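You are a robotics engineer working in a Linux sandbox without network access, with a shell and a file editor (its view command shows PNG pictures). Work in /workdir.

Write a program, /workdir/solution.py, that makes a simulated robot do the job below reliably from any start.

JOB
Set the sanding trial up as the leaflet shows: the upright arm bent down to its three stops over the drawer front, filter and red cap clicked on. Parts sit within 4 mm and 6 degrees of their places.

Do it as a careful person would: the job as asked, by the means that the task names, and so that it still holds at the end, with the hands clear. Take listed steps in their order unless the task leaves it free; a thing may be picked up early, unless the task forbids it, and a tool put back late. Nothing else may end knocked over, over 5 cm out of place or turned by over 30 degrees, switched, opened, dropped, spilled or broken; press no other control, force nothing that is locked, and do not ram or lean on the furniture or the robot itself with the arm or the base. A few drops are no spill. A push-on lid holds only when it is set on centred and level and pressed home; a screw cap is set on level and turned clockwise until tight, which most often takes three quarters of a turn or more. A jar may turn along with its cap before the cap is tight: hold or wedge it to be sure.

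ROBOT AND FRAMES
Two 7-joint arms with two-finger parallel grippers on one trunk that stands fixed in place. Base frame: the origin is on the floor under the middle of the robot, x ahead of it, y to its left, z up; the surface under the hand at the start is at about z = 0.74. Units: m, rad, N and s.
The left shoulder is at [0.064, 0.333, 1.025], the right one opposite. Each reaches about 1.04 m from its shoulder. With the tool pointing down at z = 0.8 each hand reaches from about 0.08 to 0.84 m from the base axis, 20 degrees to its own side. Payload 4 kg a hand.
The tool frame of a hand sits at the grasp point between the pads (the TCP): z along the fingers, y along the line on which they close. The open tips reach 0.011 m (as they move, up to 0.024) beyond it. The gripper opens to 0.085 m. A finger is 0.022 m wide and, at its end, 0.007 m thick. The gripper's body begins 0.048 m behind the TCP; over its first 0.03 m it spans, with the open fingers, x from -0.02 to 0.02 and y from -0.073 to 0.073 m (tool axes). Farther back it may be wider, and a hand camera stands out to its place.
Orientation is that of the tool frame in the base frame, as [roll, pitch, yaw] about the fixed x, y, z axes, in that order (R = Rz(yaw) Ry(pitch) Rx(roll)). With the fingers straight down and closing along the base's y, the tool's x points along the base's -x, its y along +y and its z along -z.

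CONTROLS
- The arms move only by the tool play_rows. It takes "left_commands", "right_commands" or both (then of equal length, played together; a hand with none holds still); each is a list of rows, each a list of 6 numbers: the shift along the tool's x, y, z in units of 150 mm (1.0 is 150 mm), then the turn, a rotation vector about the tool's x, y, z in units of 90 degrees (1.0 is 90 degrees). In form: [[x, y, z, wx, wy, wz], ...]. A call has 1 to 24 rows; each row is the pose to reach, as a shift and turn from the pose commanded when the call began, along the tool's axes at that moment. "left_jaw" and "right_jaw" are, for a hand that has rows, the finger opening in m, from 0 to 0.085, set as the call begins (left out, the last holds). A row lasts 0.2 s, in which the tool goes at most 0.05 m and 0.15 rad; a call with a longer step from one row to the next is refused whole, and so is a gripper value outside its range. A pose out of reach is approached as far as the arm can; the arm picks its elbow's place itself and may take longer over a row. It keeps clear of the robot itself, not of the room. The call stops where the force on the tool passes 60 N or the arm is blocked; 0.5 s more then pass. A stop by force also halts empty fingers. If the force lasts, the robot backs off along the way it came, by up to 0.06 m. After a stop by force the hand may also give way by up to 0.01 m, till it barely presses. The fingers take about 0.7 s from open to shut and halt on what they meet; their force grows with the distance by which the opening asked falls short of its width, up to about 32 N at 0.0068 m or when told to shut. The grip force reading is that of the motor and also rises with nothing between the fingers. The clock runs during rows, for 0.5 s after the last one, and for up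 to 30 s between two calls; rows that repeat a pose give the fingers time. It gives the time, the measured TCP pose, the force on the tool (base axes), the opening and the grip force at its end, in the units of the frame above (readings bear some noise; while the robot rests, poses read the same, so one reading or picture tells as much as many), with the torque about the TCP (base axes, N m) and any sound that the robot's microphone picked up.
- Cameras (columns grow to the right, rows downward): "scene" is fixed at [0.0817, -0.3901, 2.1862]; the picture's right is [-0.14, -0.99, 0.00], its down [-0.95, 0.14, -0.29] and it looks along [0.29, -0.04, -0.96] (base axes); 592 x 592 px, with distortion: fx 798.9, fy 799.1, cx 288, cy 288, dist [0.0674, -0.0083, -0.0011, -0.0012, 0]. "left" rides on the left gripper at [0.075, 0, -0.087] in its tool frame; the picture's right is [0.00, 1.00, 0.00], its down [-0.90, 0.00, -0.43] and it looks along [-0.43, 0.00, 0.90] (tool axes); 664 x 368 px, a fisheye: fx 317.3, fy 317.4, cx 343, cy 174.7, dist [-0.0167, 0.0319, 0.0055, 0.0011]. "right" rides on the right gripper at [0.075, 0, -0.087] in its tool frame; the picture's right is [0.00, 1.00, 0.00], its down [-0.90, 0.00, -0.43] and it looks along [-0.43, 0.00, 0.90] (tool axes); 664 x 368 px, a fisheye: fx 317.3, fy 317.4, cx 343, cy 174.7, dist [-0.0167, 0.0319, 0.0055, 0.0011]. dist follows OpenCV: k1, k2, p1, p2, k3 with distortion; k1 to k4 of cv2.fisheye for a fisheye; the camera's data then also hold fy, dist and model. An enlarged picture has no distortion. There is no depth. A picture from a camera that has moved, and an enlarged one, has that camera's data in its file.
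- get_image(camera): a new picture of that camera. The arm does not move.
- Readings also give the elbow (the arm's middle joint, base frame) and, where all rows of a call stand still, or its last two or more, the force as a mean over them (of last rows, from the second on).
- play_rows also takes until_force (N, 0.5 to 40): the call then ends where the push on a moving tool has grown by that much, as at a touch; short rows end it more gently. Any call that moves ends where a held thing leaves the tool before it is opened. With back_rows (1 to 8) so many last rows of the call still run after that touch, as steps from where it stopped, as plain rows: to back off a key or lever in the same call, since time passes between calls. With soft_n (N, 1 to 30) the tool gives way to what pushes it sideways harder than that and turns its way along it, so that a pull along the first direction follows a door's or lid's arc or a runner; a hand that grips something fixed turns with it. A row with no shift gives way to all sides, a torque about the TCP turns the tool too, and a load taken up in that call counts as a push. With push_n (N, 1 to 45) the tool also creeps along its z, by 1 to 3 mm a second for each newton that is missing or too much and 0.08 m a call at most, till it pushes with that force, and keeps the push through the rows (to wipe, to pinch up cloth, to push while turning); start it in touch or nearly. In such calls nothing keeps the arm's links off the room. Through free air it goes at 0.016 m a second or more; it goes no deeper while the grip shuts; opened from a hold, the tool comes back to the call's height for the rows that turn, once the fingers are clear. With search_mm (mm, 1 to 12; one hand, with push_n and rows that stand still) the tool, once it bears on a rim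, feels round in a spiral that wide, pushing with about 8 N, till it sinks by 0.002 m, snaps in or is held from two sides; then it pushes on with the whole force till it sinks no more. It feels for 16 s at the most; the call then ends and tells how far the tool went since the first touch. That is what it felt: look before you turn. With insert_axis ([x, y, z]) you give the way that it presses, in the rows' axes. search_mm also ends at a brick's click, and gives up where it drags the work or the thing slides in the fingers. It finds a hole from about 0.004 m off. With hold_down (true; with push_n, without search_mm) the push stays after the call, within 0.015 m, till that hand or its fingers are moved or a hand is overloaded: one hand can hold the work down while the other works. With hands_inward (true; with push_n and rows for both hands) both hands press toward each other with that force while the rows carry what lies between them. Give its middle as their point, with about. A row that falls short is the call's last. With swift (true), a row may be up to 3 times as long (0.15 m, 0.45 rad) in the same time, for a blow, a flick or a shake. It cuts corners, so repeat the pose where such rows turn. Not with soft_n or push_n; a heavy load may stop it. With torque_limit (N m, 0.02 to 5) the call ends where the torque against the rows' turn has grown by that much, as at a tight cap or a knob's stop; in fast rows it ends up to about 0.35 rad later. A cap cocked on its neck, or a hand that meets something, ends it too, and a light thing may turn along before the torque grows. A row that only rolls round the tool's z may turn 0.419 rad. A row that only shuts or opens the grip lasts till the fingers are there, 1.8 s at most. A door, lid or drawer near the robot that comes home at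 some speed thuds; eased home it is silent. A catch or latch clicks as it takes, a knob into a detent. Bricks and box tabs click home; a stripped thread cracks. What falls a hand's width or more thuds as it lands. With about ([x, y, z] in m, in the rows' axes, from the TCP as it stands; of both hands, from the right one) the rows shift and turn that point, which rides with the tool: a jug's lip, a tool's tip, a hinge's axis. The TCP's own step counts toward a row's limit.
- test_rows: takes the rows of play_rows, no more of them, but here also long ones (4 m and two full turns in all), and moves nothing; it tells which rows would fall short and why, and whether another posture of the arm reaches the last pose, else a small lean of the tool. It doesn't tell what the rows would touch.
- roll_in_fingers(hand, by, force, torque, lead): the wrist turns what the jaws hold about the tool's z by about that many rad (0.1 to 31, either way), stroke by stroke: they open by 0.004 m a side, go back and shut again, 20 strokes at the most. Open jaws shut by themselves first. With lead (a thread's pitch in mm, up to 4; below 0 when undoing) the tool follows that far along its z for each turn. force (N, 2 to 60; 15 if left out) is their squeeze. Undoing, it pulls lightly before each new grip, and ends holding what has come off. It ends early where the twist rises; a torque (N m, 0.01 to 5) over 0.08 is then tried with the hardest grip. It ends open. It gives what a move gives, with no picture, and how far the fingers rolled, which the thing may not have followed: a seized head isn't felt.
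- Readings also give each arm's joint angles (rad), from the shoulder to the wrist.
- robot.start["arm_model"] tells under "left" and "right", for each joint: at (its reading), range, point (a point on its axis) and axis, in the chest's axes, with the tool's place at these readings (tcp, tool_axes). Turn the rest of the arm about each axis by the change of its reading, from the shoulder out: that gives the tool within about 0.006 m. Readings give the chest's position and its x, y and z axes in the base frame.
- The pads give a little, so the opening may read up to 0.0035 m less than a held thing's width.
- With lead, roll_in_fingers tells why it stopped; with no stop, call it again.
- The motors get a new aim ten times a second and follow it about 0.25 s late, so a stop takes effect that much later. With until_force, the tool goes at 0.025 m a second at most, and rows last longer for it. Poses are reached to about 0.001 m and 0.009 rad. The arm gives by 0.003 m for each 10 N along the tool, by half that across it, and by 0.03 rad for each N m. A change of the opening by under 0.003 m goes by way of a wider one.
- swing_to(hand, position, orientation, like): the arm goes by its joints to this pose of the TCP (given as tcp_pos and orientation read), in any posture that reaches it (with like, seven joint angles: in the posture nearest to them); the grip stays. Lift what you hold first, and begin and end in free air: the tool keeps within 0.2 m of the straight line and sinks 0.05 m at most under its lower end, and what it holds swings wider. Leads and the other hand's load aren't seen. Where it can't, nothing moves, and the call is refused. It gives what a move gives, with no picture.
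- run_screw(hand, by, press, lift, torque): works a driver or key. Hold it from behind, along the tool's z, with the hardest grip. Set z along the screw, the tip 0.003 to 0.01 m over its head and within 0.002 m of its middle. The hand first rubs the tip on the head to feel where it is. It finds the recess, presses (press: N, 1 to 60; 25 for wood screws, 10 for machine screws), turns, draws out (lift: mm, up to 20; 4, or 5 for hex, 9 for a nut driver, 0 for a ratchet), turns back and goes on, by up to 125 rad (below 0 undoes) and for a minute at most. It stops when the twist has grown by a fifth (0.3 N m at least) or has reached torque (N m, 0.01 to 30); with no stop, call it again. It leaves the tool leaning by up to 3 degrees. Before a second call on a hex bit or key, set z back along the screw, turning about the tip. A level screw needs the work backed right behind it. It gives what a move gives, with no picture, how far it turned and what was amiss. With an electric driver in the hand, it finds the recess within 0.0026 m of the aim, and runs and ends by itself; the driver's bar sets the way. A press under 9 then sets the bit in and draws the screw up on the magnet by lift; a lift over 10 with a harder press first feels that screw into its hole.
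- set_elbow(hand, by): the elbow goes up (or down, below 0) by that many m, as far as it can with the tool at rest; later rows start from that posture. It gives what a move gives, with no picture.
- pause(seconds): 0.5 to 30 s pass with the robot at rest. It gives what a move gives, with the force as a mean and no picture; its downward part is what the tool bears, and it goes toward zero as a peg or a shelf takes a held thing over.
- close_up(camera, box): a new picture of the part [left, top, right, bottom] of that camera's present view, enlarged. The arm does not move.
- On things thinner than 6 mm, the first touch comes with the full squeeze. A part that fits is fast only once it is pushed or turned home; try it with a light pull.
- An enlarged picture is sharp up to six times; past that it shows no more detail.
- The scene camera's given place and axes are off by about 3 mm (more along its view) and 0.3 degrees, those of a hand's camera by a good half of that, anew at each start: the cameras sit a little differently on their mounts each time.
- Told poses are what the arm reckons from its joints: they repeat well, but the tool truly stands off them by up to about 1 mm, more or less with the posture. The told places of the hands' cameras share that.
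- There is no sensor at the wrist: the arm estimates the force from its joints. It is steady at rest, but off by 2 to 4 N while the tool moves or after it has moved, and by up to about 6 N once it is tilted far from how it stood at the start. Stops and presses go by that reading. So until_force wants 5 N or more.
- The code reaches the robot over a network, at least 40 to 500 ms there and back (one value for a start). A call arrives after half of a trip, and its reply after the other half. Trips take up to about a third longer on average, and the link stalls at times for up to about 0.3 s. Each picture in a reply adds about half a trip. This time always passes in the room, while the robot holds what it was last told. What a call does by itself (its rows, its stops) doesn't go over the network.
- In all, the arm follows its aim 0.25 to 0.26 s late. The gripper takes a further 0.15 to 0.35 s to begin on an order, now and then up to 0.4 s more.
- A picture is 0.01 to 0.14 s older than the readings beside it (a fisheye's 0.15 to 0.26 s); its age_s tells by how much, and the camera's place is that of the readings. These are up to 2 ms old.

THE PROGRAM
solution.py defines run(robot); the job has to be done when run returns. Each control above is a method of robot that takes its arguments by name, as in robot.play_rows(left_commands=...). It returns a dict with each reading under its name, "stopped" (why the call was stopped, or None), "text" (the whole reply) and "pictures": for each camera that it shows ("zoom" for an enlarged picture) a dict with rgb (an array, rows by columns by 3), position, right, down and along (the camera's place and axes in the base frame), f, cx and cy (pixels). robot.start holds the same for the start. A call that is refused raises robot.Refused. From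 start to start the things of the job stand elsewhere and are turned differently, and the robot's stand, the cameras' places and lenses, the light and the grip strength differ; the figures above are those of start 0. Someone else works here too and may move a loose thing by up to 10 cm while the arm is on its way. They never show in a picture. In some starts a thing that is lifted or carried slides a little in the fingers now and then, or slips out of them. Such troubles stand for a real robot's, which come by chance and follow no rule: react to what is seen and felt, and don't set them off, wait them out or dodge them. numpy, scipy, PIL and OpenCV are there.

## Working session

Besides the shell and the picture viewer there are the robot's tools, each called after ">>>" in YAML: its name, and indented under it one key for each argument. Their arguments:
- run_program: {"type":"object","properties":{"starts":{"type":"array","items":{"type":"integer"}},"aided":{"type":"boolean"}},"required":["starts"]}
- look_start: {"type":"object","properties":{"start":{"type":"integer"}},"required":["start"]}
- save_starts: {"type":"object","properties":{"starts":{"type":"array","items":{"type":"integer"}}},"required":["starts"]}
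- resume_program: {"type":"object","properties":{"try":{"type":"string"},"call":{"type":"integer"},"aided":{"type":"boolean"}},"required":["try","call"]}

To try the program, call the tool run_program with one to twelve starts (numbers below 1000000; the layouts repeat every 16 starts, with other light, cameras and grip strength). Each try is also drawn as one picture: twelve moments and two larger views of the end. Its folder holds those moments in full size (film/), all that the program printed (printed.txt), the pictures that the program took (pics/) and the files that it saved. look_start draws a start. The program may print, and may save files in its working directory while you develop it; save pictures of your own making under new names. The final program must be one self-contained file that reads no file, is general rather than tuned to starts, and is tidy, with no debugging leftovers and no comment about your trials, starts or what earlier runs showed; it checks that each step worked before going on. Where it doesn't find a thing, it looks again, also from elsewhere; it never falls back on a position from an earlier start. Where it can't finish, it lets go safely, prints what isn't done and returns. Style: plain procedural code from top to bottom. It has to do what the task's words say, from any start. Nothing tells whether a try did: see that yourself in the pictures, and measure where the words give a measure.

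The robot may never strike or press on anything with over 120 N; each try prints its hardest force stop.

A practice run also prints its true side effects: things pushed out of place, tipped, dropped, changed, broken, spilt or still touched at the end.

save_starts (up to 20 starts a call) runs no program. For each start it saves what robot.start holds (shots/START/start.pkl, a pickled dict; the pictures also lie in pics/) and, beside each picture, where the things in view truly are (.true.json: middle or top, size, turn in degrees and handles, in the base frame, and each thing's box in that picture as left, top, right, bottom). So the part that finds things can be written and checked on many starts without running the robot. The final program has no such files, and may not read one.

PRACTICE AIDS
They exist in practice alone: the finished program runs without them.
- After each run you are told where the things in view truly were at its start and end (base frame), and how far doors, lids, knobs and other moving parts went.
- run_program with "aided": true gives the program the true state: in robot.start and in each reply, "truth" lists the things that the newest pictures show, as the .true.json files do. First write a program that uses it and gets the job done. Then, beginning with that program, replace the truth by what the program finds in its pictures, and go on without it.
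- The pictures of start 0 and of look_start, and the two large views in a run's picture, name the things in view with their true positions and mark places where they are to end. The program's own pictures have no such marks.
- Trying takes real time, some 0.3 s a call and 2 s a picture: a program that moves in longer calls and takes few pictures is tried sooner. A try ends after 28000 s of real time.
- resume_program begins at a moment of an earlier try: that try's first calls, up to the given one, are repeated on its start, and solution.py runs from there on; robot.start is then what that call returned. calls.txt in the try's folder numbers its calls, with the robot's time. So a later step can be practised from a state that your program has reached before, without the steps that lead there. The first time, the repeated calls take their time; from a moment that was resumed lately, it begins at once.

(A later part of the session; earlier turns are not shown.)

```bash
cd /workdir && ls && ls runs | tail -8 && wc -l src/*
```

```text
bak
dev.sh
mk.sh
my
pics
runs
shots
solution.py
src
start0
017_start49
017_start50
017_start51
018_start51
019_start31
020_start51
021_start35
022_start51
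   111 src/10_head.py
    79 src/15_kinds.py
   138 src/20_kin.py
   134 src/30_world.py
   279 src/40_motion.py
   135 src/50_cam.py
   143 src/55_look.py
   192 src/60_fit.py
   143 src/65_find.py
   223 src/70_plan.py
    76 src/75_nudge.py
   261 src/80_handle.py
    65 src/85_bend.py
   111 src/90_main.py
    56 src/base0.py
    26 src/dev_collect.py
    21 src/dev_drop.py
    37 src/dev_log.py
    45 src/dev_push.py
    59 src/dev_run.py
    21 src/dev_stock.py
    18 src/kin0.py
  2373 total
```

```bash
cd /workdir && cat src/70_plan.py
```

```text
# ---------------------------------------------------------------- planning a carry

PLAY = 0.007
SPINS = np.array([turn(Z * angle) for angle in np.arange(0, 360, 15) * DEG])
STAGE_SPOTS = [(-0.045, -0.03, BED_Z), (-0.1, 0.055, BED_Z), (0.0, 0.055, BED_Z), (0.085, -0.065, BED_Z),
               (-0.215, -0.07, BOARD_Z), (-0.215, 0.0, BOARD_Z), (-0.215, 0.07, BOARD_Z), (0.215, 0.04, BOARD_Z),
               (0.33, -0.06, TABLE_Z)]


def stack_height():
    return KINDS["ring"].height * len(parts_of(KINDS["ring"], True))


def engagement(kind):
    """How far the part slides between or on its guides, down to its seat."""
    if kind.name in ("ring", "cap"):
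        return POST_LENGTH - stack_height()
    return PORT_LENGTH if kind.name == "filter" else 0.014


def seats(kind):
    """The places where the next part of this kind belongs."""
    head = link_frames(STOPS)[2]
    if kind.name == "fence":
        places = [on_bed(FENCE_HOLES.mean(0))]
    elif kind.name == "dog":
        places = [hole for hole in on_bed(DOG_HOLES)
                  if all(np.linalg.norm(dog.pose[:3, 3] - hole) > 0.01 for dog in parts_of(kind, True))]
    elif kind.name == "drawer front":
        places = [on_bed(NEST)]
    elif kind.name == "filter":
        places = [apply(head, PORT)]
    else:
        places = [apply(head, POST - Z * stack_height())]
    return np.array([frame(place, S.bed[:3, :3]) for place in places])


def final_goals(kind):
    """Poses in which to let go of the part."""
    return frame(Z * kind.slide) @ (seats(kind)[:, None] @ SPINS[::12 if kind.length else 1]).reshape(-1, 4, 4)


def attitudes(kind):
    """The ways in which the part can rest on the bench, in groups, the nearest to upright first."""
    quarter = np.pi / 2
    if kind.name == "fence":
        return [[turn(Y * quarter), turn(-Y * quarter)], [turn(X * quarter), turn(-X * quarter), turn(X * np.pi)]]
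    if kind.name in ("drawer front", "ring"):
        return [[np.eye(4)]]
    groups = [[np.eye(4)], [turn(Y * quarter), turn(Y * quarter) @ turn(Z * np.pi)]]
    return groups[1:] if kind.name == "dog" else groups


def stage_goals(part, group):
    """Poses at free spots in which the part can be put down to be gripped anew."""
    points, solids, poses = corners(part.kind), scene_solids([part]), []
    for spot in on_bed(STAGE_SPOTS):
        for axes in (frame(axes=S.bed[:3, :3]) @ SPINS[:, None] @ np.array(group)).reshape(-1, 4, 4):
            pose = axes @ frame(-Z * part.kind.height / 2)
            pose = shifted(pose, spot - Z * apply(pose, points)[:, 2].min())
            under = apply(pose, points) * [1, 1, 0] + Z * spot[2]
            if (distances(under + Z * 0.012, solids).min() > 0.0115
                    and np.mean(distances(under, solids).min(1) < 0.001) > 0.9):
                poses.append(pose)
    return np.reshape(poses, (-1, 4, 4))


def goals_as_it_lies(part):
    return stage_goals(part, [frame(axes=S.bed[:3, :3].T @ part.pose[:3, :3])])


def stances(part):
    """Poses in which the part may be taken to lie, with their costs: a round part at any spin,
    the fence also a little rolled, since the closing fingers roll it."""
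    if not part.kind.length:
        return part.pose @ SPINS, np.zeros(len(SPINS))
    rolls = np.array([0, -6, 6, -11, 11, -16, 16] if part.kind.name == "fence" else [0])
    about = frame(Z * part.kind.height / 2)
    return np.array([part.pose @ about @ turn(X * roll * DEG) @ np.linalg.inv(about) for roll in rolls]), 0.07 * abs(rolls)


def pinches(kind, askew):
    """(cost, frame, pitch) for the ways to pinch a part; the fingers close along the frame's y.
    A round part may be taken askew where it only has to be lifted out of a tight spot."""
    waist = Z * np.mean(kind.waist)
    if not kind.length:
        return [(skew / 45 + 4 * abs(np.sin(2 * skew * DEG)), frame(waist) @ turn(X * side * skew * DEG), pitch)
                for skew in (range(0, 91, 15) if askew else [0]) for side in ((1, -1) if skew % 90 else (1,))
                for pitch in np.arange(-180, 180, 15) * DEG]
    if kind.name == "drawer front":
        return [(0, frame(waist) @ spin, pitch * DEG) for spin in SPINS[::12] for pitch in (-15, 0, 15)]
    return [(25 * abs(x), frame(waist + X * x) @ turn(X * roll) @ spin, pitch)
            for x in (0, -0.025, 0.025) for roll in np.arange(0, 360, 45) * DEG for spin in SPINS[::12]
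            for pitch in np.arange(-75, 76, 15) * DEG]


def awkwardness(hand, poses, steepest=0.7):
    """The cost of the tool leaning, of one finger standing lower than the other, and of a long reach."""
    tilt, slope = np.arccos(np.clip(-poses[..., 2, 2], -1, 1)), np.abs(poses[..., 2, 1])
    spare = spare_reach(hand, poses @ frame(-Z * 0.022))
    costs = (tilt / (45 * DEG)) ** 2 + 6 * slope + 60 * np.maximum(0.04 - spare, 0)
    return np.where((tilt < 82 * DEG) & (slope < steepest) & (spare > 0.008), costs, np.inf)


def jaw_balls(width):
    """The hand, both opened round a thing of this width and shut on it."""
    shut = hand_balls(width - 0.003)
    return np.vstack([hand_balls(width + PLAY), shut[shut[:, 3] == 0]])


def grips(hand, part, goals, solids, askew, least):
    """Ways to hold the part that suit both where it lies and one of the goals, the cheapest first."""
    kind, solids, found = part.kind, np.array(solids), []
    sideways, depth = np.reshape(np.meshgrid(np.arange(-8, 9, 2), np.arange(-5, 13)), (2, -1)) * 1e-3
    lying = stances(part)
    steepest = 0.7 if askew or kind.name == "drawer front" else 0.3
    for cost, pinch, pitch in pinches(kind, askew):
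        hold = pinch @ tool_axes(0, pitch)
        span = apply(np.linalg.inv(hold), np.vstack(kind.pieces + kind.marks * (not kind.length)))[:, 1]
        hold, width = hold @ frame(Y * (span.min() + span.max()) / 2), np.ptp(span)
        ends = [(poses @ hold, costs + awkwardness(hand, poses @ hold, steepest))
                for poses, costs in (lying, (goals, 0))]
        if any(np.isinf(costs).all() for _, costs in ends):
            continue
        balls, reach = jaw_balls(width), tip_reach(width)
        line = np.linspace(-0.5, 0.5, 15)[:, None] * np.ptp(kind.waist) * hold[2, :3]
        cover = (ramp(0.011 - np.abs(line[:, :1] - sideways), 0, 0.002) * ramp(depth - line[:, 2:], -0.0005, 0.001)).mean(0)
        keep = (cover > (0.3 if np.ptp(line[:, 1]) < 1e-4 else 0.8)) & (depth < line[:, 2].max() + 0.006)
        offsets = np.array([frame([x, 0, z - reach]) for x, z in zip(sideways[keep], depth[keep])])
        own = cost - 4 * np.log(cover[keep]) + (sideways[keep] / 0.006) ** 2 - 40 * depth[keep]
        totals = own.copy()
        for (poses, costs), limit in zip(ends, (least, CLEAR)):
            gaps = hand_gaps(poses @ frame(-Z * reach), balls, solids)
            rank = np.argsort(costs + crowding(gaps + 0.004, -0.006))[:10]
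            near = gaps[rank].min(0) < max(0.025, gaps[rank].min() + 0.001)
            gaps = hand_gaps(poses[rank, None] @ offsets, balls, solids[near])
            totals += (costs[rank, None] + crowding(gaps, limit)).min(0)
        best = np.argmin(totals)
        in_hand = np.linalg.inv(hold @ offsets[best])
        palm = balls[balls[:, 3] > 0.01]
        room = np.linalg.norm(apply(in_hand, corners(kind))[:, None] - palm[:, :3], axis=2) - palm[:, 3]
        if np.isfinite(totals[best]) and room.min() > -0.002:
            found.append(SimpleNamespace(total=totals[best], cost=own[best], in_hand=in_hand, width=width))
    return sorted(found, key=lambda grip: grip.total)


def hover(hand, pose, balls, rise, up=Z, level=HOVER_Z):
    """The pose raised into free air; at a long reach it also comes a little toward the shoulder."""
    inward = -unit(wrist_lines(hand, pose[None])[0][0] * [1, 1, 0]) * (spare_reach(hand, pose[None])[0] < 0.03)
    return shifted(pose, (up / up[2] + 0.2 * inward) * max(rise, level - lowest(pose, balls)))


def grip_options(hand, kind, grip, poses, costs, loaded_first, slants=(0,)):
    """For each pose of the part, the tool's path: in along its own axis and straight up with the
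    part, or the other way round."""
    balls = hand_balls(grip.width + PLAY)
    loaded = np.vstack([balls, load_balls(SimpleNamespace(kind=kind, in_hand=grip.in_hand))])
    tools = poses @ np.linalg.inv(grip.in_hand)
    options = []
    for pose, there, cost in zip(poses, tools, costs + awkwardness(hand, tools)):
        for slant in slants if np.isfinite(cost) else ():
            up = (1 - slant) * Z - slant * there[:3, 2]
            back, lifted = there @ frame(-Z * 0.035), shifted(there, up * 0.03)
            path = [hover(hand, back, balls, 0.025, up), back, there, lifted,
                    hover(hand, lifted, loaded, engagement(kind) - 0.005, up, CARRY_Z)]
            options.append(SimpleNamespace(cost=cost + slant, pose=pose, path=path[::-1] if loaded_first else path))
    return options


def plan_carry(part, goals, askew=False, least=CLEAR):
    """The cheapest grip, pick-up and put-down that bring the part to one of the goals, or None."""
    if not len(goals):
        return None
    solids, best = scene_solids([part]), None
    for hand in S.hands:
        for grip in grips(hand, part, goals, solids, askew, least)[:24]:
            if best is not None and grip.total > best.total - 2.0:
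                break
            balls = jaw_balls(grip.width)
            options = grip_options(hand, part.kind, grip, *stances(part), False, (0, 0.6, 1) if askew else (0,))
            pick = choose(options, balls, solids, [hand], least)
            put = pick and choose(grip_options(hand, part.kind, grip, goals, 0, True), balls, solids, [hand])
            if put and (best is None or grip.cost + pick.total + put.total < best.total):
                best = SimpleNamespace(total=grip.cost + pick.total + put.total, hand=hand, grip=grip,
                                       pick=pick, put=put, goals=goals, final=False)
    return best


def plan_ahead(part, regrips):
    """The first carry on a way to the part's seat on which it is put down so many times."""
    if not regrips:
        carry = plan_carry(part, final_goals(part.kind))
        if carry is not None:
            carry.final = True
        return carry
    for group in attitudes(part.kind):
        goals = stage_goals(part, group)
        for _ in range(6):
            carry = plan_carry(part, goals)
            if carry is None:
                break
            staged = SimpleNamespace(**{**vars(part), "pose": carry.put.pose})
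            known, S.parts = S.parts, [staged if one is part else one for one in S.parts]
            onward = plan_ahead(staged, regrips - 1)
            S.parts = known
            if onward is not None:
                carry.goals = carry.put.pose[None]
                return carry
            alike = goals[:, :3, 2] @ carry.put.pose[:3, 2] > np.cos(40 * DEG)
            near = np.linalg.norm(goals[:, :3, 3] - carry.put.pose[:3, 3], axis=1) < 0.2
            goals = goals[~(alike & near)]
    return None


def plan_way(part):
    """The next carry on the way to the part's seat with the fewest new grips, or None."""
    for regrips in range(3):
        carry = plan_ahead(part, regrips)
        if carry is not None:
            return carry
    return None
```

```bash
cd /workdir && cat src/10_head.py src/15_kinds.py src/20_kin.py src/30_world.py
```

```text
"""Sets the sanding trial up as its leaflet shows.

Order of work: back fence, four bench dogs, drawer front, the model arm bent to its three
stops, dust filter, two ring weights, keeper cap.

Poses are 4 x 4 matrices in the base frame. Fixed measures of the kit are given in the bed's
frame: origin on the floor under the middle of the bed, x toward the model arm, y toward the
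leaflet, z up. A part's own frame has z pointing up when the part is in its place.
"""
from types import SimpleNamespace

import cv2
import numpy as np
from scipy.optimize import least_squares
from scipy.sparse.csgraph import dijkstra
from scipy.spatial.transform import Rotation

HANDS = ("left", "right")
X, Y, Z = np.eye(3)
DEG = np.pi / 180

TABLE_Z, BOARD_Z, BLOCK_Z, BED_Z = 0.740, 0.752, 0.766, 0.770
TABLE_CORNER = (-0.405, -0.200)
FENCE_HOLES = np.array([[-0.095, 0.008, BED_Z], [0.005, 0.008, BED_Z]])
DOG_HOLES = np.array([[0.039, -0.030, BED_Z], [-0.129, -0.030, BED_Z],
                      [0.005, -0.068, BED_Z], [-0.095, -0.068, BED_Z]])
BED_HOLES = np.vstack([FENCE_HOLES, DOG_HOLES])
BLOCK_HOLES = np.array([[0.195, -0.100, BLOCK_Z], [0.240, -0.100, BLOCK_Z], [0.195, -0.055, BLOCK_Z],
                        [0.240, -0.055, BLOCK_Z], [-0.290, -0.050, BLOCK_Z], [-0.290, 0.050, BLOCK_Z]])
NEST = np.array([-0.045, -0.030, BED_Z])

# The model arm: its lowest pivot, the lengths of its two links and its three stops; the foot of
# the filter's port and of the post in the head's frame, and their lengths.
SHOULDER = np.array([0.122, 0.0, 0.802])
LINKS = (0.145, 0.125)
STOPS = np.array([20, 90, 70]) * DEG
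PORT, PORT_LENGTH = np.array([0.055, 0.0, 0.060]), 0.012
POST, POST_LENGTH = np.array([0.0, 0.0, -0.024]), 0.037

# All that lies on the bench stays under LOW_Z. Empty hands travel above HOVER_Z; a part is carried
# as low as CARRY_Z, so that it cannot fall far.
LOW_Z, CARRY_Z, HOVER_Z = 0.805, 0.809, 0.835

# The least gap that the hand keeps to things, and the one with which it may brush them in a tight spot.
CLEAR, BRUSHING = 0.0015, -0.002

# What the program knows about the robot and the bench.
S = SimpleNamespace()


class Trouble(Exception):
    """An attempt at a step did not work out."""


class Stuck(Trouble):
    """There is no point in another attempt."""


# ---------------------------------------------------------------- poses

def frame(place=(0, 0, 0), axes=np.eye(3)):
    pose = np.eye(4)
    pose[:3, :3], pose[:3, 3] = axes, place
    return pose


def turn(vector):
    return frame(axes=Rotation.from_rotvec(vector).as_matrix())


def apply(pose, points):
    return np.asarray(points) @ pose[:3, :3].T + pose[:3, 3]


def shifted(pose, by):
    return frame(by) @ pose


def unit(vectors):
    return vectors / (np.linalg.norm(vectors, axis=-1, keepdims=True) + 1e-12)


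def turn_between(first, second):
    """Rotation vector, in the first pose's axes, that leads to the second pose."""
    return Rotation.from_matrix(first[:3, :3].T @ second[:3, :3]).as_rotvec()


def between(first, second, share):
    pose = first @ turn(share * turn_between(first, second))
    pose[:3, 3] += share * (second[:3, 3] - first[:3, 3])
    return pose


def tool_axes(yaw, pitch=0.0):
    """Fingers down with the camera on the side of yaw; a positive pitch raises the camera."""
    return turn(Z * yaw) @ turn(X * np.pi) @ turn(Y * pitch)


def on_bed(*points):
    return apply(S.bed, np.squeeze(points))


def in_bed(points):
    return apply(np.linalg.inv(S.bed), points)


def tip_reach(opening):
    """How far the finger tips stand out beyond the TCP."""
    return np.sqrt(0.0571 ** 2 - (opening / 2 - 0.0049) ** 2) - 0.0328


# ---------------------------------------------------------------- the loose parts

def circle(radius, count=24, z=0.0):
    angles = np.arange(count) * 2 * np.pi / count
    return np.column_stack([radius * np.cos(angles), radius * np.sin(angles), np.full(count, z)])


def turned(*profile):
    """Corner points of a round body with these (radius, height) steps."""
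    return np.vstack([circle(radius, 36, z) for radius, z in profile])


def squared(*profile):
    """Corner points of a square body with these (half length, half width, height) steps."""
    return np.array([(a * x, b * y, z) for x, y, z in profile for a in (-1, 1) for b in (-1, 1)])


PIN = turned((0.004, 0), (0.004, -0.012), (0.0023, -0.014))

# For each kind of part:
#   length (0 if round), width, height: its body's measures
#   looks: how it may show from above, as (colour, height of that patch, least and most square mm)
#   pieces, colour: convex pieces whose outlines are fitted, and their colour
#   marks: the pins or the hole on its underside
#   waist: the range of heights at which the fingers may pinch it
#   slide: how far above its seat it is let go, to slide home between its guides
KINDS = {kind.name: kind for kind in (
    SimpleNamespace(name="fence", count=1, length=0.14, width=0.016, height=0.014,
                    looks=[("orange", 0.757, 1100, 4500)], colour="orange",
                    pieces=[squared((0.07, 0.008, 0), (0.07, 0.008, 0.0116), (0.0678, 0.0056, 0.014))],
                    marks=[PIN + X * 0.05, PIN - X * 0.05], waist=(0.001, 0.012), slide=0.003, clicks=False),
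    SimpleNamespace(name="dog", count=4, length=0, width=0.016, height=0.014,
                    looks=[("orange", 0.756, 70, 800)], colour="orange",
                    pieces=[turned((0.008, 0), (0.008, 0.011), (0.0057, 0.014))],
                    marks=[PIN], waist=(0, 0.011), slide=0.005, clicks=False),
    SimpleNamespace(name="drawer front", count=1, length=0.15, width=0.058, height=0.018,
                    looks=[("cream", 0.766, 4500, 13000)], colour="white",
                    pieces=[squared((0.075, 0.029, 0.018)), squared((0.075, 0.029, 0.018), (0.075, 0.029, 0))],
                    marks=[], waist=(0.004, 0.018), slide=0.006, clicks=False),
    SimpleNamespace(name="filter", count=1, length=0, width=0.031, height=0.05,
                    looks=[("black", 0.795, 200, 2200), ("cream", 0.765, 450, 1400)], colour="black",
                    pieces=[turned((0.015, 0.0445), (0.015, 0.05)), turned((0.0155, 0), (0.0155, 0.011))],
                    marks=[], waist=(0.03, 0.05), slide=0, clicks=True),
    SimpleNamespace(name="ring", count=2, length=0, width=0.036, height=0.012,
                    looks=[("gold", 0.754, 300, 3000)], colour="gold",
                    pieces=[turned((0.018, 0.0003), (0.018, 0.0117))],
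                    marks=[], waist=(0, 0.012), slide=0.002, clicks=False),
    SimpleNamespace(name="cap", count=1, length=0, width=0.018, height=0.018,
                    looks=[("red", 0.759, 90, 900)], colour="red",
                    pieces=[turned((0.0089, 0), (0.0089, 0.015), (0.0056, 0.018))],
                    marks=[turned((0.0046, 0))], waist=(0, 0.015), slide=0, clicks=True))}
ON_BED, ON_HEAD = ("fence", "dog", "drawer front"), ("filter", "ring", "cap")


def middle(part):
    return apply(part.pose, Z * part.kind.height / 2)


def eye_catcher(kind, pose):
    """The point of the part, in its own frame, at which it seems to lie when seen from above."""
    return Z * (kind.height / 2 + (kind.pieces[0][:, 2].mean() - kind.height / 2) * pose[2, 2])


def corners(kind):
    """Points all over a part, pins included."""
    body = np.vstack(kind.pieces)
    if kind.length:
        body = np.vstack([body * [share, 1, 1] for share in np.linspace(0, 1, 6)])
    return np.vstack([body[::1 if kind.length else 3]] + [mark[::6] for mark in kind.marks])


def parts_of(kind, placed):
    return [part for part in S.parts if part.kind is kind and part.placed == placed]


def forget(part):
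    S.parts = [one for one in S.parts if one is not part]


# ---------------------------------------------------------------- the robot's arms

def joints(hand):
    return np.array(S.reading[hand + "_joint angles"])


def tool(hand):
    axes = Rotation.from_euler("xyz", S.reading[hand + "_orientation"]).as_matrix()
    return frame(S.reading[hand + "_tcp_pos"], axes)


def other(hand):
    return HANDS[1 - HANDS.index(hand)]


def read_arm(hand):
    model = S.reading["arm_model"][hand]
    chest = frame(S.reading["chest position"], np.array(S.reading["chest axes"]).T)
    return SimpleNamespace(at=np.array(model["at"]), limits=np.array(model["range"]),
                           points=apply(chest, model["point"]),
                           axes=unit(np.array(model["axis"]) @ chest[:3, :3].T),
                           tool=chest @ frame(model["tcp"], np.array(model["tool_axes"]).T))


def chain(hand, postures):
    """Tool poses, joint points and joint axes for an array of postures."""
    arm = S.arms[hand]
    count = len(postures)
    axes, shift = np.tile(np.eye(3), (count, 1, 1)), np.zeros((count, 3))
    points, directions = [], []
    for point, axis, angle in zip(arm.points, arm.axes, (postures - arm.at).T):
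        points.append(axes @ point + shift)
        directions.append(axes @ axis)
        skew = np.cross(np.eye(3), axis)
        angle = angle[:, None, None]
        axes = axes @ (np.eye(3) + np.sin(angle) * skew + (1 - np.cos(angle)) * (skew @ skew))
        shift = points[-1] - axes @ point
    poses = np.tile(np.eye(4), (count, 1, 1))
    poses[:, :3, :3], poses[:, :3, 3] = axes, shift
    return poses @ arm.tool, np.stack(points, 1), np.stack(directions, 1)


def follow(hand, postures, goals, steps=4):
    """The postures that reach the goal poses with the least joint motion, and which got there."""
    for step in range(steps + 1):
        poses, points, axes = chain(hand, postures)
        twist = Rotation.from_matrix(goals[:, :3, :3] @ poses[:, :3, :3].transpose(0, 2, 1)).as_rotvec()
        miss = np.hstack([goals[:, :3, 3] - poses[:, :3, 3], twist])
        if step == steps:
            return postures, np.linalg.norm(miss, axis=1) < 0.002
        rates = np.concatenate([np.cross(axes, poses[:, None, :3, 3] - points), axes], 2)
        square = rates.transpose(0, 2, 1) @ rates + 1e-4 * np.eye(6)
        change = (rates @ np.linalg.solve(square, miss[..., None]))[..., 0]
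        postures = postures + change / np.maximum(1, np.abs(change).max(1, keepdims=True) / 0.4)


def limit_room(hand, postures):
    low, high = S.arms[hand].limits.T
    return np.minimum(postures - low, high - postures).min(-1)


def zyz_angles(axes, sign):
    return np.stack([np.arctan2(sign * axes[:, 1, 2], sign * axes[:, 0, 2]),
                     sign * np.arccos(np.clip(axes[:, 2, 2], -1, 1)),
                     np.arctan2(sign * axes[:, 2, 1], -sign * axes[:, 2, 0])], 1)


def wrist_lines(hand, goals):
    """The lines from the shoulder to the wrist for these tool poses, and the two links' lengths."""
    points = S.arms[hand].points
    wrists = goals[:, :3, 3] - np.linalg.norm(S.arms[hand].tool[:3, 3] - points[5]) * goals[:, :3, 2]
    return (wrists - np.append(points[0, :2], points[1, 2]),
            np.linalg.norm(points[3] - points[1]), np.linalg.norm(points[5] - points[3]))


def spare_reach(hand, goals):
    line, upper, fore = wrist_lines(hand, goals)
    return upper + fore - np.linalg.norm(line, axis=1)


def postures_for(hand, goals):
    """Postures with a raised elbow that reach the goals: (index of the goal, posture, swivel)."""
    line, upper, fore = wrist_lines(hand, goals)
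    span = np.linalg.norm(line, axis=1)
    index, swivel = np.meshgrid(np.flatnonzero((span > 0.23) & (span < upper + fore - 0.004)),
                                np.arange(-60, 61, 15) * DEG)
    index, swivel = index.ravel(), swivel.ravel()
    if not len(index):
        return index, np.zeros((0, 7)), swivel
    line, span = line[index], span[index, None]
    side = unit(np.cross(Z, line))
    hinge = np.cos(swivel)[:, None] * side + np.sin(swivel)[:, None] * np.cross(unit(line), side)
    lead = (upper ** 2 + span ** 2 - fore ** 2) / (2 * upper * span)
    first = lead * unit(line) + np.sqrt(1 - lead ** 2) * np.cross(unit(line), hinge)
    second = unit(line - upper * first)
    bend = np.arccos(np.clip((first * second).sum(1, keepdims=True), -1, 1))
    at_shoulder = np.stack([np.cross(hinge, first), hinge, first], 2)
    at_wrist = np.stack([np.cross(hinge, second), hinge, second], 1) @ (goals[index, :3, :3] * [-1, -1, 1])
    sense = np.sign(S.arms[hand].axes[0, 2])
    seeds = np.vstack([np.hstack([zyz_angles(at_shoulder, a), bend, zyz_angles(at_wrist, b)])
                       for a in (1, -1) for b in (1, -1)]) * [sense, 1, -sense, 1, -sense, 1, -sense]
    index, swivel = np.tile(index, 4), np.tile(swivel, 4)
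    keep = (limit_room(hand, seeds) > 0.03) & (np.abs(seeds[:, 2]) < 2.3)
    index, seeds, swivel = index[keep], seeds[keep], swivel[keep]
    if not len(index):
        return index, seeds, swivel
    postures, reached = follow(hand, seeds, goals[index], 3)
    return index[reached], postures[reached], swivel[reached]


def hand_balls(opening):
    """Spheres (x, y, z, radius) that enclose the gripper, in the tool frame."""
    tip, half = tip_reach(opening), opening / 2
    balls = [(0.075, 0, -0.104, 0.028), (0.045, 0, -0.118, 0.020), (-0.042, 0, -0.091, 0.022),
             (-0.042, 0, -0.110, 0.022), (0, 0, -0.070, 0.030), (0, 0, -0.108, 0.047),
             (0, 0, -0.150, 0.050), (0, 0, -0.195, 0.050), (0.055, 0, -0.149, 0.024)]
    for side in (-1, 1):
        balls += [(x, side * (half + 0.0037), tip - 0.0037, 0.0037) for x in (-0.0075, 0, 0.0075)]
        balls += [(x, side * (half + y), tip, 0) for x in (-0.011, 0.011) for y in (0, 0.007)]
        balls += [(x, side * (half + 0.0065), tip - back, 0.0065)
                  for x in (-0.005, 0.005) for back in (0.013, 0.023, 0.033)]
        balls += [(x, side * (half + 0.016), tip - 0.047, 0.014) for x in (-0.007, 0.007)]
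        balls += [(0, side * (half / 2 + 0.035), tip / 2 - 0.058, 0.021), (0, side * 0.055, -0.073, 0.023),
                  (0, side * (half / 2 + 0.012), -0.045, 0.022), (0.056, side * 0.030, -0.149, 0.025)]
    return np.array(balls)


ARM_RADII = np.array([0.062, 0.066, 0.072, 0.088, 0.072, 0.062, 0.060, 0.068, 0.080, 0.064])


def arm_balls(poses, points):
    """Centres of the spheres that enclose the upper arm, the forearm and the wrist."""
    shoulder, elbow, wrist = points[:, 1], points[:, 3], points[:, 5]
    return np.stack([shoulder + share * (elbow - shoulder) for share in (0.45, 0.65, 0.83, 1)]
                    + [elbow + share * (wrist - elbow) for share in (0.2, 0.4, 0.6, 0.8, 1)]
                    + [wrist + 0.06 * poses[:, :3, 2]], 1)


# ---------------------------------------------------------------- what is in the way

def solid(pose, half, radius=0.0):
    """A box with these half sizes, grown by the radius in its x-y plane (so also a cylinder)."""
    return np.concatenate([np.linalg.inv(pose)[:3].ravel(), half, [radius]])


def bed_box(x, y, z):
    low, high = np.array([x, y, z]).T
    return solid(S.bed @ frame((low + high) / 2), (high - low) / 2)


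def distances(points, solids):
    """Distance from each point to each solid; the solids make the last axis."""
    solids = np.asarray(solids, np.float32)
    poses = solids[:, :12].reshape(-1, 3, 4)
    flat = points.reshape(-1, 3).astype(np.float32)
    x, y, z = (np.maximum(np.abs(flat @ poses[:, i, :3].T + poses[:, i, 3]) - solids[:, 12 + i], 0)
               for i in range(3))
    across = np.maximum(np.sqrt(x * x + y * y) - solids[:, 15], 0)
    return np.sqrt(across * across + z * z).reshape(points.shape[:-1] + (len(solids),))


def link_frames(angles):
    """Frames of the model arm's upper arm, forearm and head: at the pivot, z along the link."""
    upper = S.bed @ frame(SHOULDER) @ turn(-Y * angles[0])
    fore = upper @ frame(Z * LINKS[0]) @ turn(-Y * angles[1])
    return upper, fore, fore @ frame(Z * LINKS[1]) @ turn(-Y * angles[2]) @ frame(Y * NEST[1])


def link_solids(angles):
    """The solids of the model arm, as one list for each of its three links."""
    upper, fore, head = link_frames(angles)
    across = turn(X * np.pi / 2)
    return ([solid(upper @ frame([0, 0.021, 0.073]), [0, 0, 0.06], 0.019),
             solid(upper @ frame([0, 0.042, LINKS[0]]) @ across, [0, 0, 0.047], 0.025)],
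            [solid(fore @ frame([0, 0.065, 0.063]), [0, 0, 0.05], 0.017),
             solid(fore @ frame([0, 0.065, LINKS[1]]) @ across, [0, 0, 0.023], 0.023),
             solid(fore @ frame([0, 0.018, LINKS[1]]) @ across, [0, 0, 0.026], 0.013)],
            [solid(head @ across, [0, 0, 0.026], 0.021),
             solid(head @ frame(Z * 0.043), [0, 0, 0.032], 0.026),
             solid(head @ frame(Z * 0.087), [0.04, 0.025, 0.013]),
             solid(head @ frame([0.045, 0, 0.066]), [0.028, 0.014, 0.006]),
             solid(head @ frame(PORT - Z * PORT_LENGTH / 2), [0, 0, PORT_LENGTH / 2], 0.009),
             solid(head @ frame(POST + Z * 0.003), [0, 0, 0.003], 0.016),
             solid(head @ frame(POST - Z * POST_LENGTH / 2), [0, 0, POST_LENGTH / 2], 0.004)])


def part_solid(part):
    kind, low = part.kind, corners(part.kind)[:, 2].min()
    pose, half = part.pose @ frame(Z * (kind.height + low) / 2), (kind.height - low) / 2
    if kind.length:
        return solid(pose, [kind.length / 2, kind.width / 2, half])
    return solid(pose, [0, 0, half], kind.width / 2)


def leaflet_solids():
    return [solid(pose @ turn(-X * 30 * DEG) @ frame([0, 0.03, 0.145]), [0.215, 0.032, 0.165]) for pose in S.leaflets]


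def fixed_solids():
    """The bench and what stands on it for good. Until the bed is found, all that lies low."""
    if S.bed is None:
        return [solid(frame([1.3, 0, 0.6]), [1.1, 2, 0.58])]
    return [bed_box((-0.6, 1.6), (-0.22, 0.8), (0.6, TABLE_Z)),
            bed_box((-0.315, 0.265), (-0.13, 0.13), (0.7, BOARD_Z)),
            bed_box((-0.15, 0.15), (-0.1, 0.1), (0.7, BED_Z)),
            bed_box((0.177, 0.258), (-0.118, -0.037), (0.7, BLOCK_Z)),
            bed_box((-0.303, -0.277), (-0.08, 0.08), (0.7, BLOCK_Z)),
            bed_box((0.095, 0.149), (-0.004, 0.094), (0.7, 0.828)),
            bed_box((0.58, 1.2), (0.06, 0.5), (0.7, 0.775)),
            bed_box((0.28, 0.5), (0.32, 0.5), (0.7, 0.80)),
            bed_box((0.55, 1.4), (0.33, 0.8), (0.7, 1.03)),
            bed_box((-2, 2), (0.6, 0.9), (0, 2)),
            solid(S.rails[0], [0.023, 0.1, 0.009]), solid(S.rails[1], [0.023, 0.1, 0.009]),
            bed_box((0.448, 0.58), (0.08, 0.37), (0.7, 0.76))] + leaflet_solids()


def scene_solids(skip=()):
    """Everything on the bench, but for the parts to skip."""
    if S.bed is None:
        return fixed_solids()
    parts = [part_solid(part) for part in S.parts if not any(part is one for one in skip)]
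    return fixed_solids() + sum(link_solids(S.bend), []) + parts


def airspace_solids(skip=(), top=LOW_Z):
    """What to keep clear of in free flight: also the layer in which unseen things may lie."""
    return scene_solids(skip) + ([] if S.bed is None else [bed_box((-0.6, 1.6), (-0.22, 0.8), (0.6, top))])


def trunk_solids():
    """The robot's platform, its column and head, and the pedestals of its arms."""
    return ([solid(frame([0, 0, 0.68]), [0.165, 0.48, 0.056]), solid(frame([-0.065, 0, 1.0]), [0, 0, 0.3], 0.05),
             solid(frame([-0.05, 0, 1.5]), [0.085, 0.095, 0.13])]
            + [solid(frame(np.append(S.arms[hand].points[0, :2], 0.88)), [0, 0, 0.19], 0.065) for hand in HANDS])


def body_solids(hand, posture=None):
    """The robot's trunk, the scene camera, and the other arm in the given posture or as it stands."""
    poses, points, _ = chain(other(hand), (joints(other(hand)) if posture is None else posture)[None])
    links = [solid(frame(centre), [0, 0, radius], radius + 0.01)
             for centre, radius in zip(arm_balls(poses, points)[0], ARM_RADII)]
    return trunk_solids() + links + [solid(poses[0] @ frame([0.01, 0, -0.09]), [0, 0, 0.13], 0.095),
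                                     solid(frame(S.lenses["scene"].pose[:3, 3]), [0, 0, 0.06], 0.06)]


def hand_gaps(poses, balls, solids):
    """Least gap between the hand and each solid, for each tool pose."""
    centres = balls[:, :3] @ poses[..., :3, :3].swapaxes(-1, -2) + poses[..., None, :3, 3]
    return (distances(centres, solids) - balls[:, 3:]).min(-2)


def arm_gaps(hand, postures, solids):
    """Least gap between the arm's links and each solid; the last is from upper arm to gripper."""
    poses, points, _ = chain(hand, postures)
    centres = arm_balls(poses, points)
    gripper = poses[:, :3, 3] - 0.08 * poses[:, :3, 2]
    return np.column_stack([(distances(centres, solids) - ARM_RADII[:, None]).min(1),
                            np.linalg.norm(centres[:, :3] - gripper[:, None], axis=2).min(1) - 0.18])


def lowest(pose, balls):
    return (apply(pose, balls[:, :3])[:, 2] - balls[:, 3]).min()


def load_balls(part):
    """Points of a held part, as small spheres in the tool frame."""
    if part is None:
        return np.zeros((0, 4))
    points = apply(part.in_hand, corners(part.kind))
    return np.column_stack([points, np.full(len(points), 0.002)])
```

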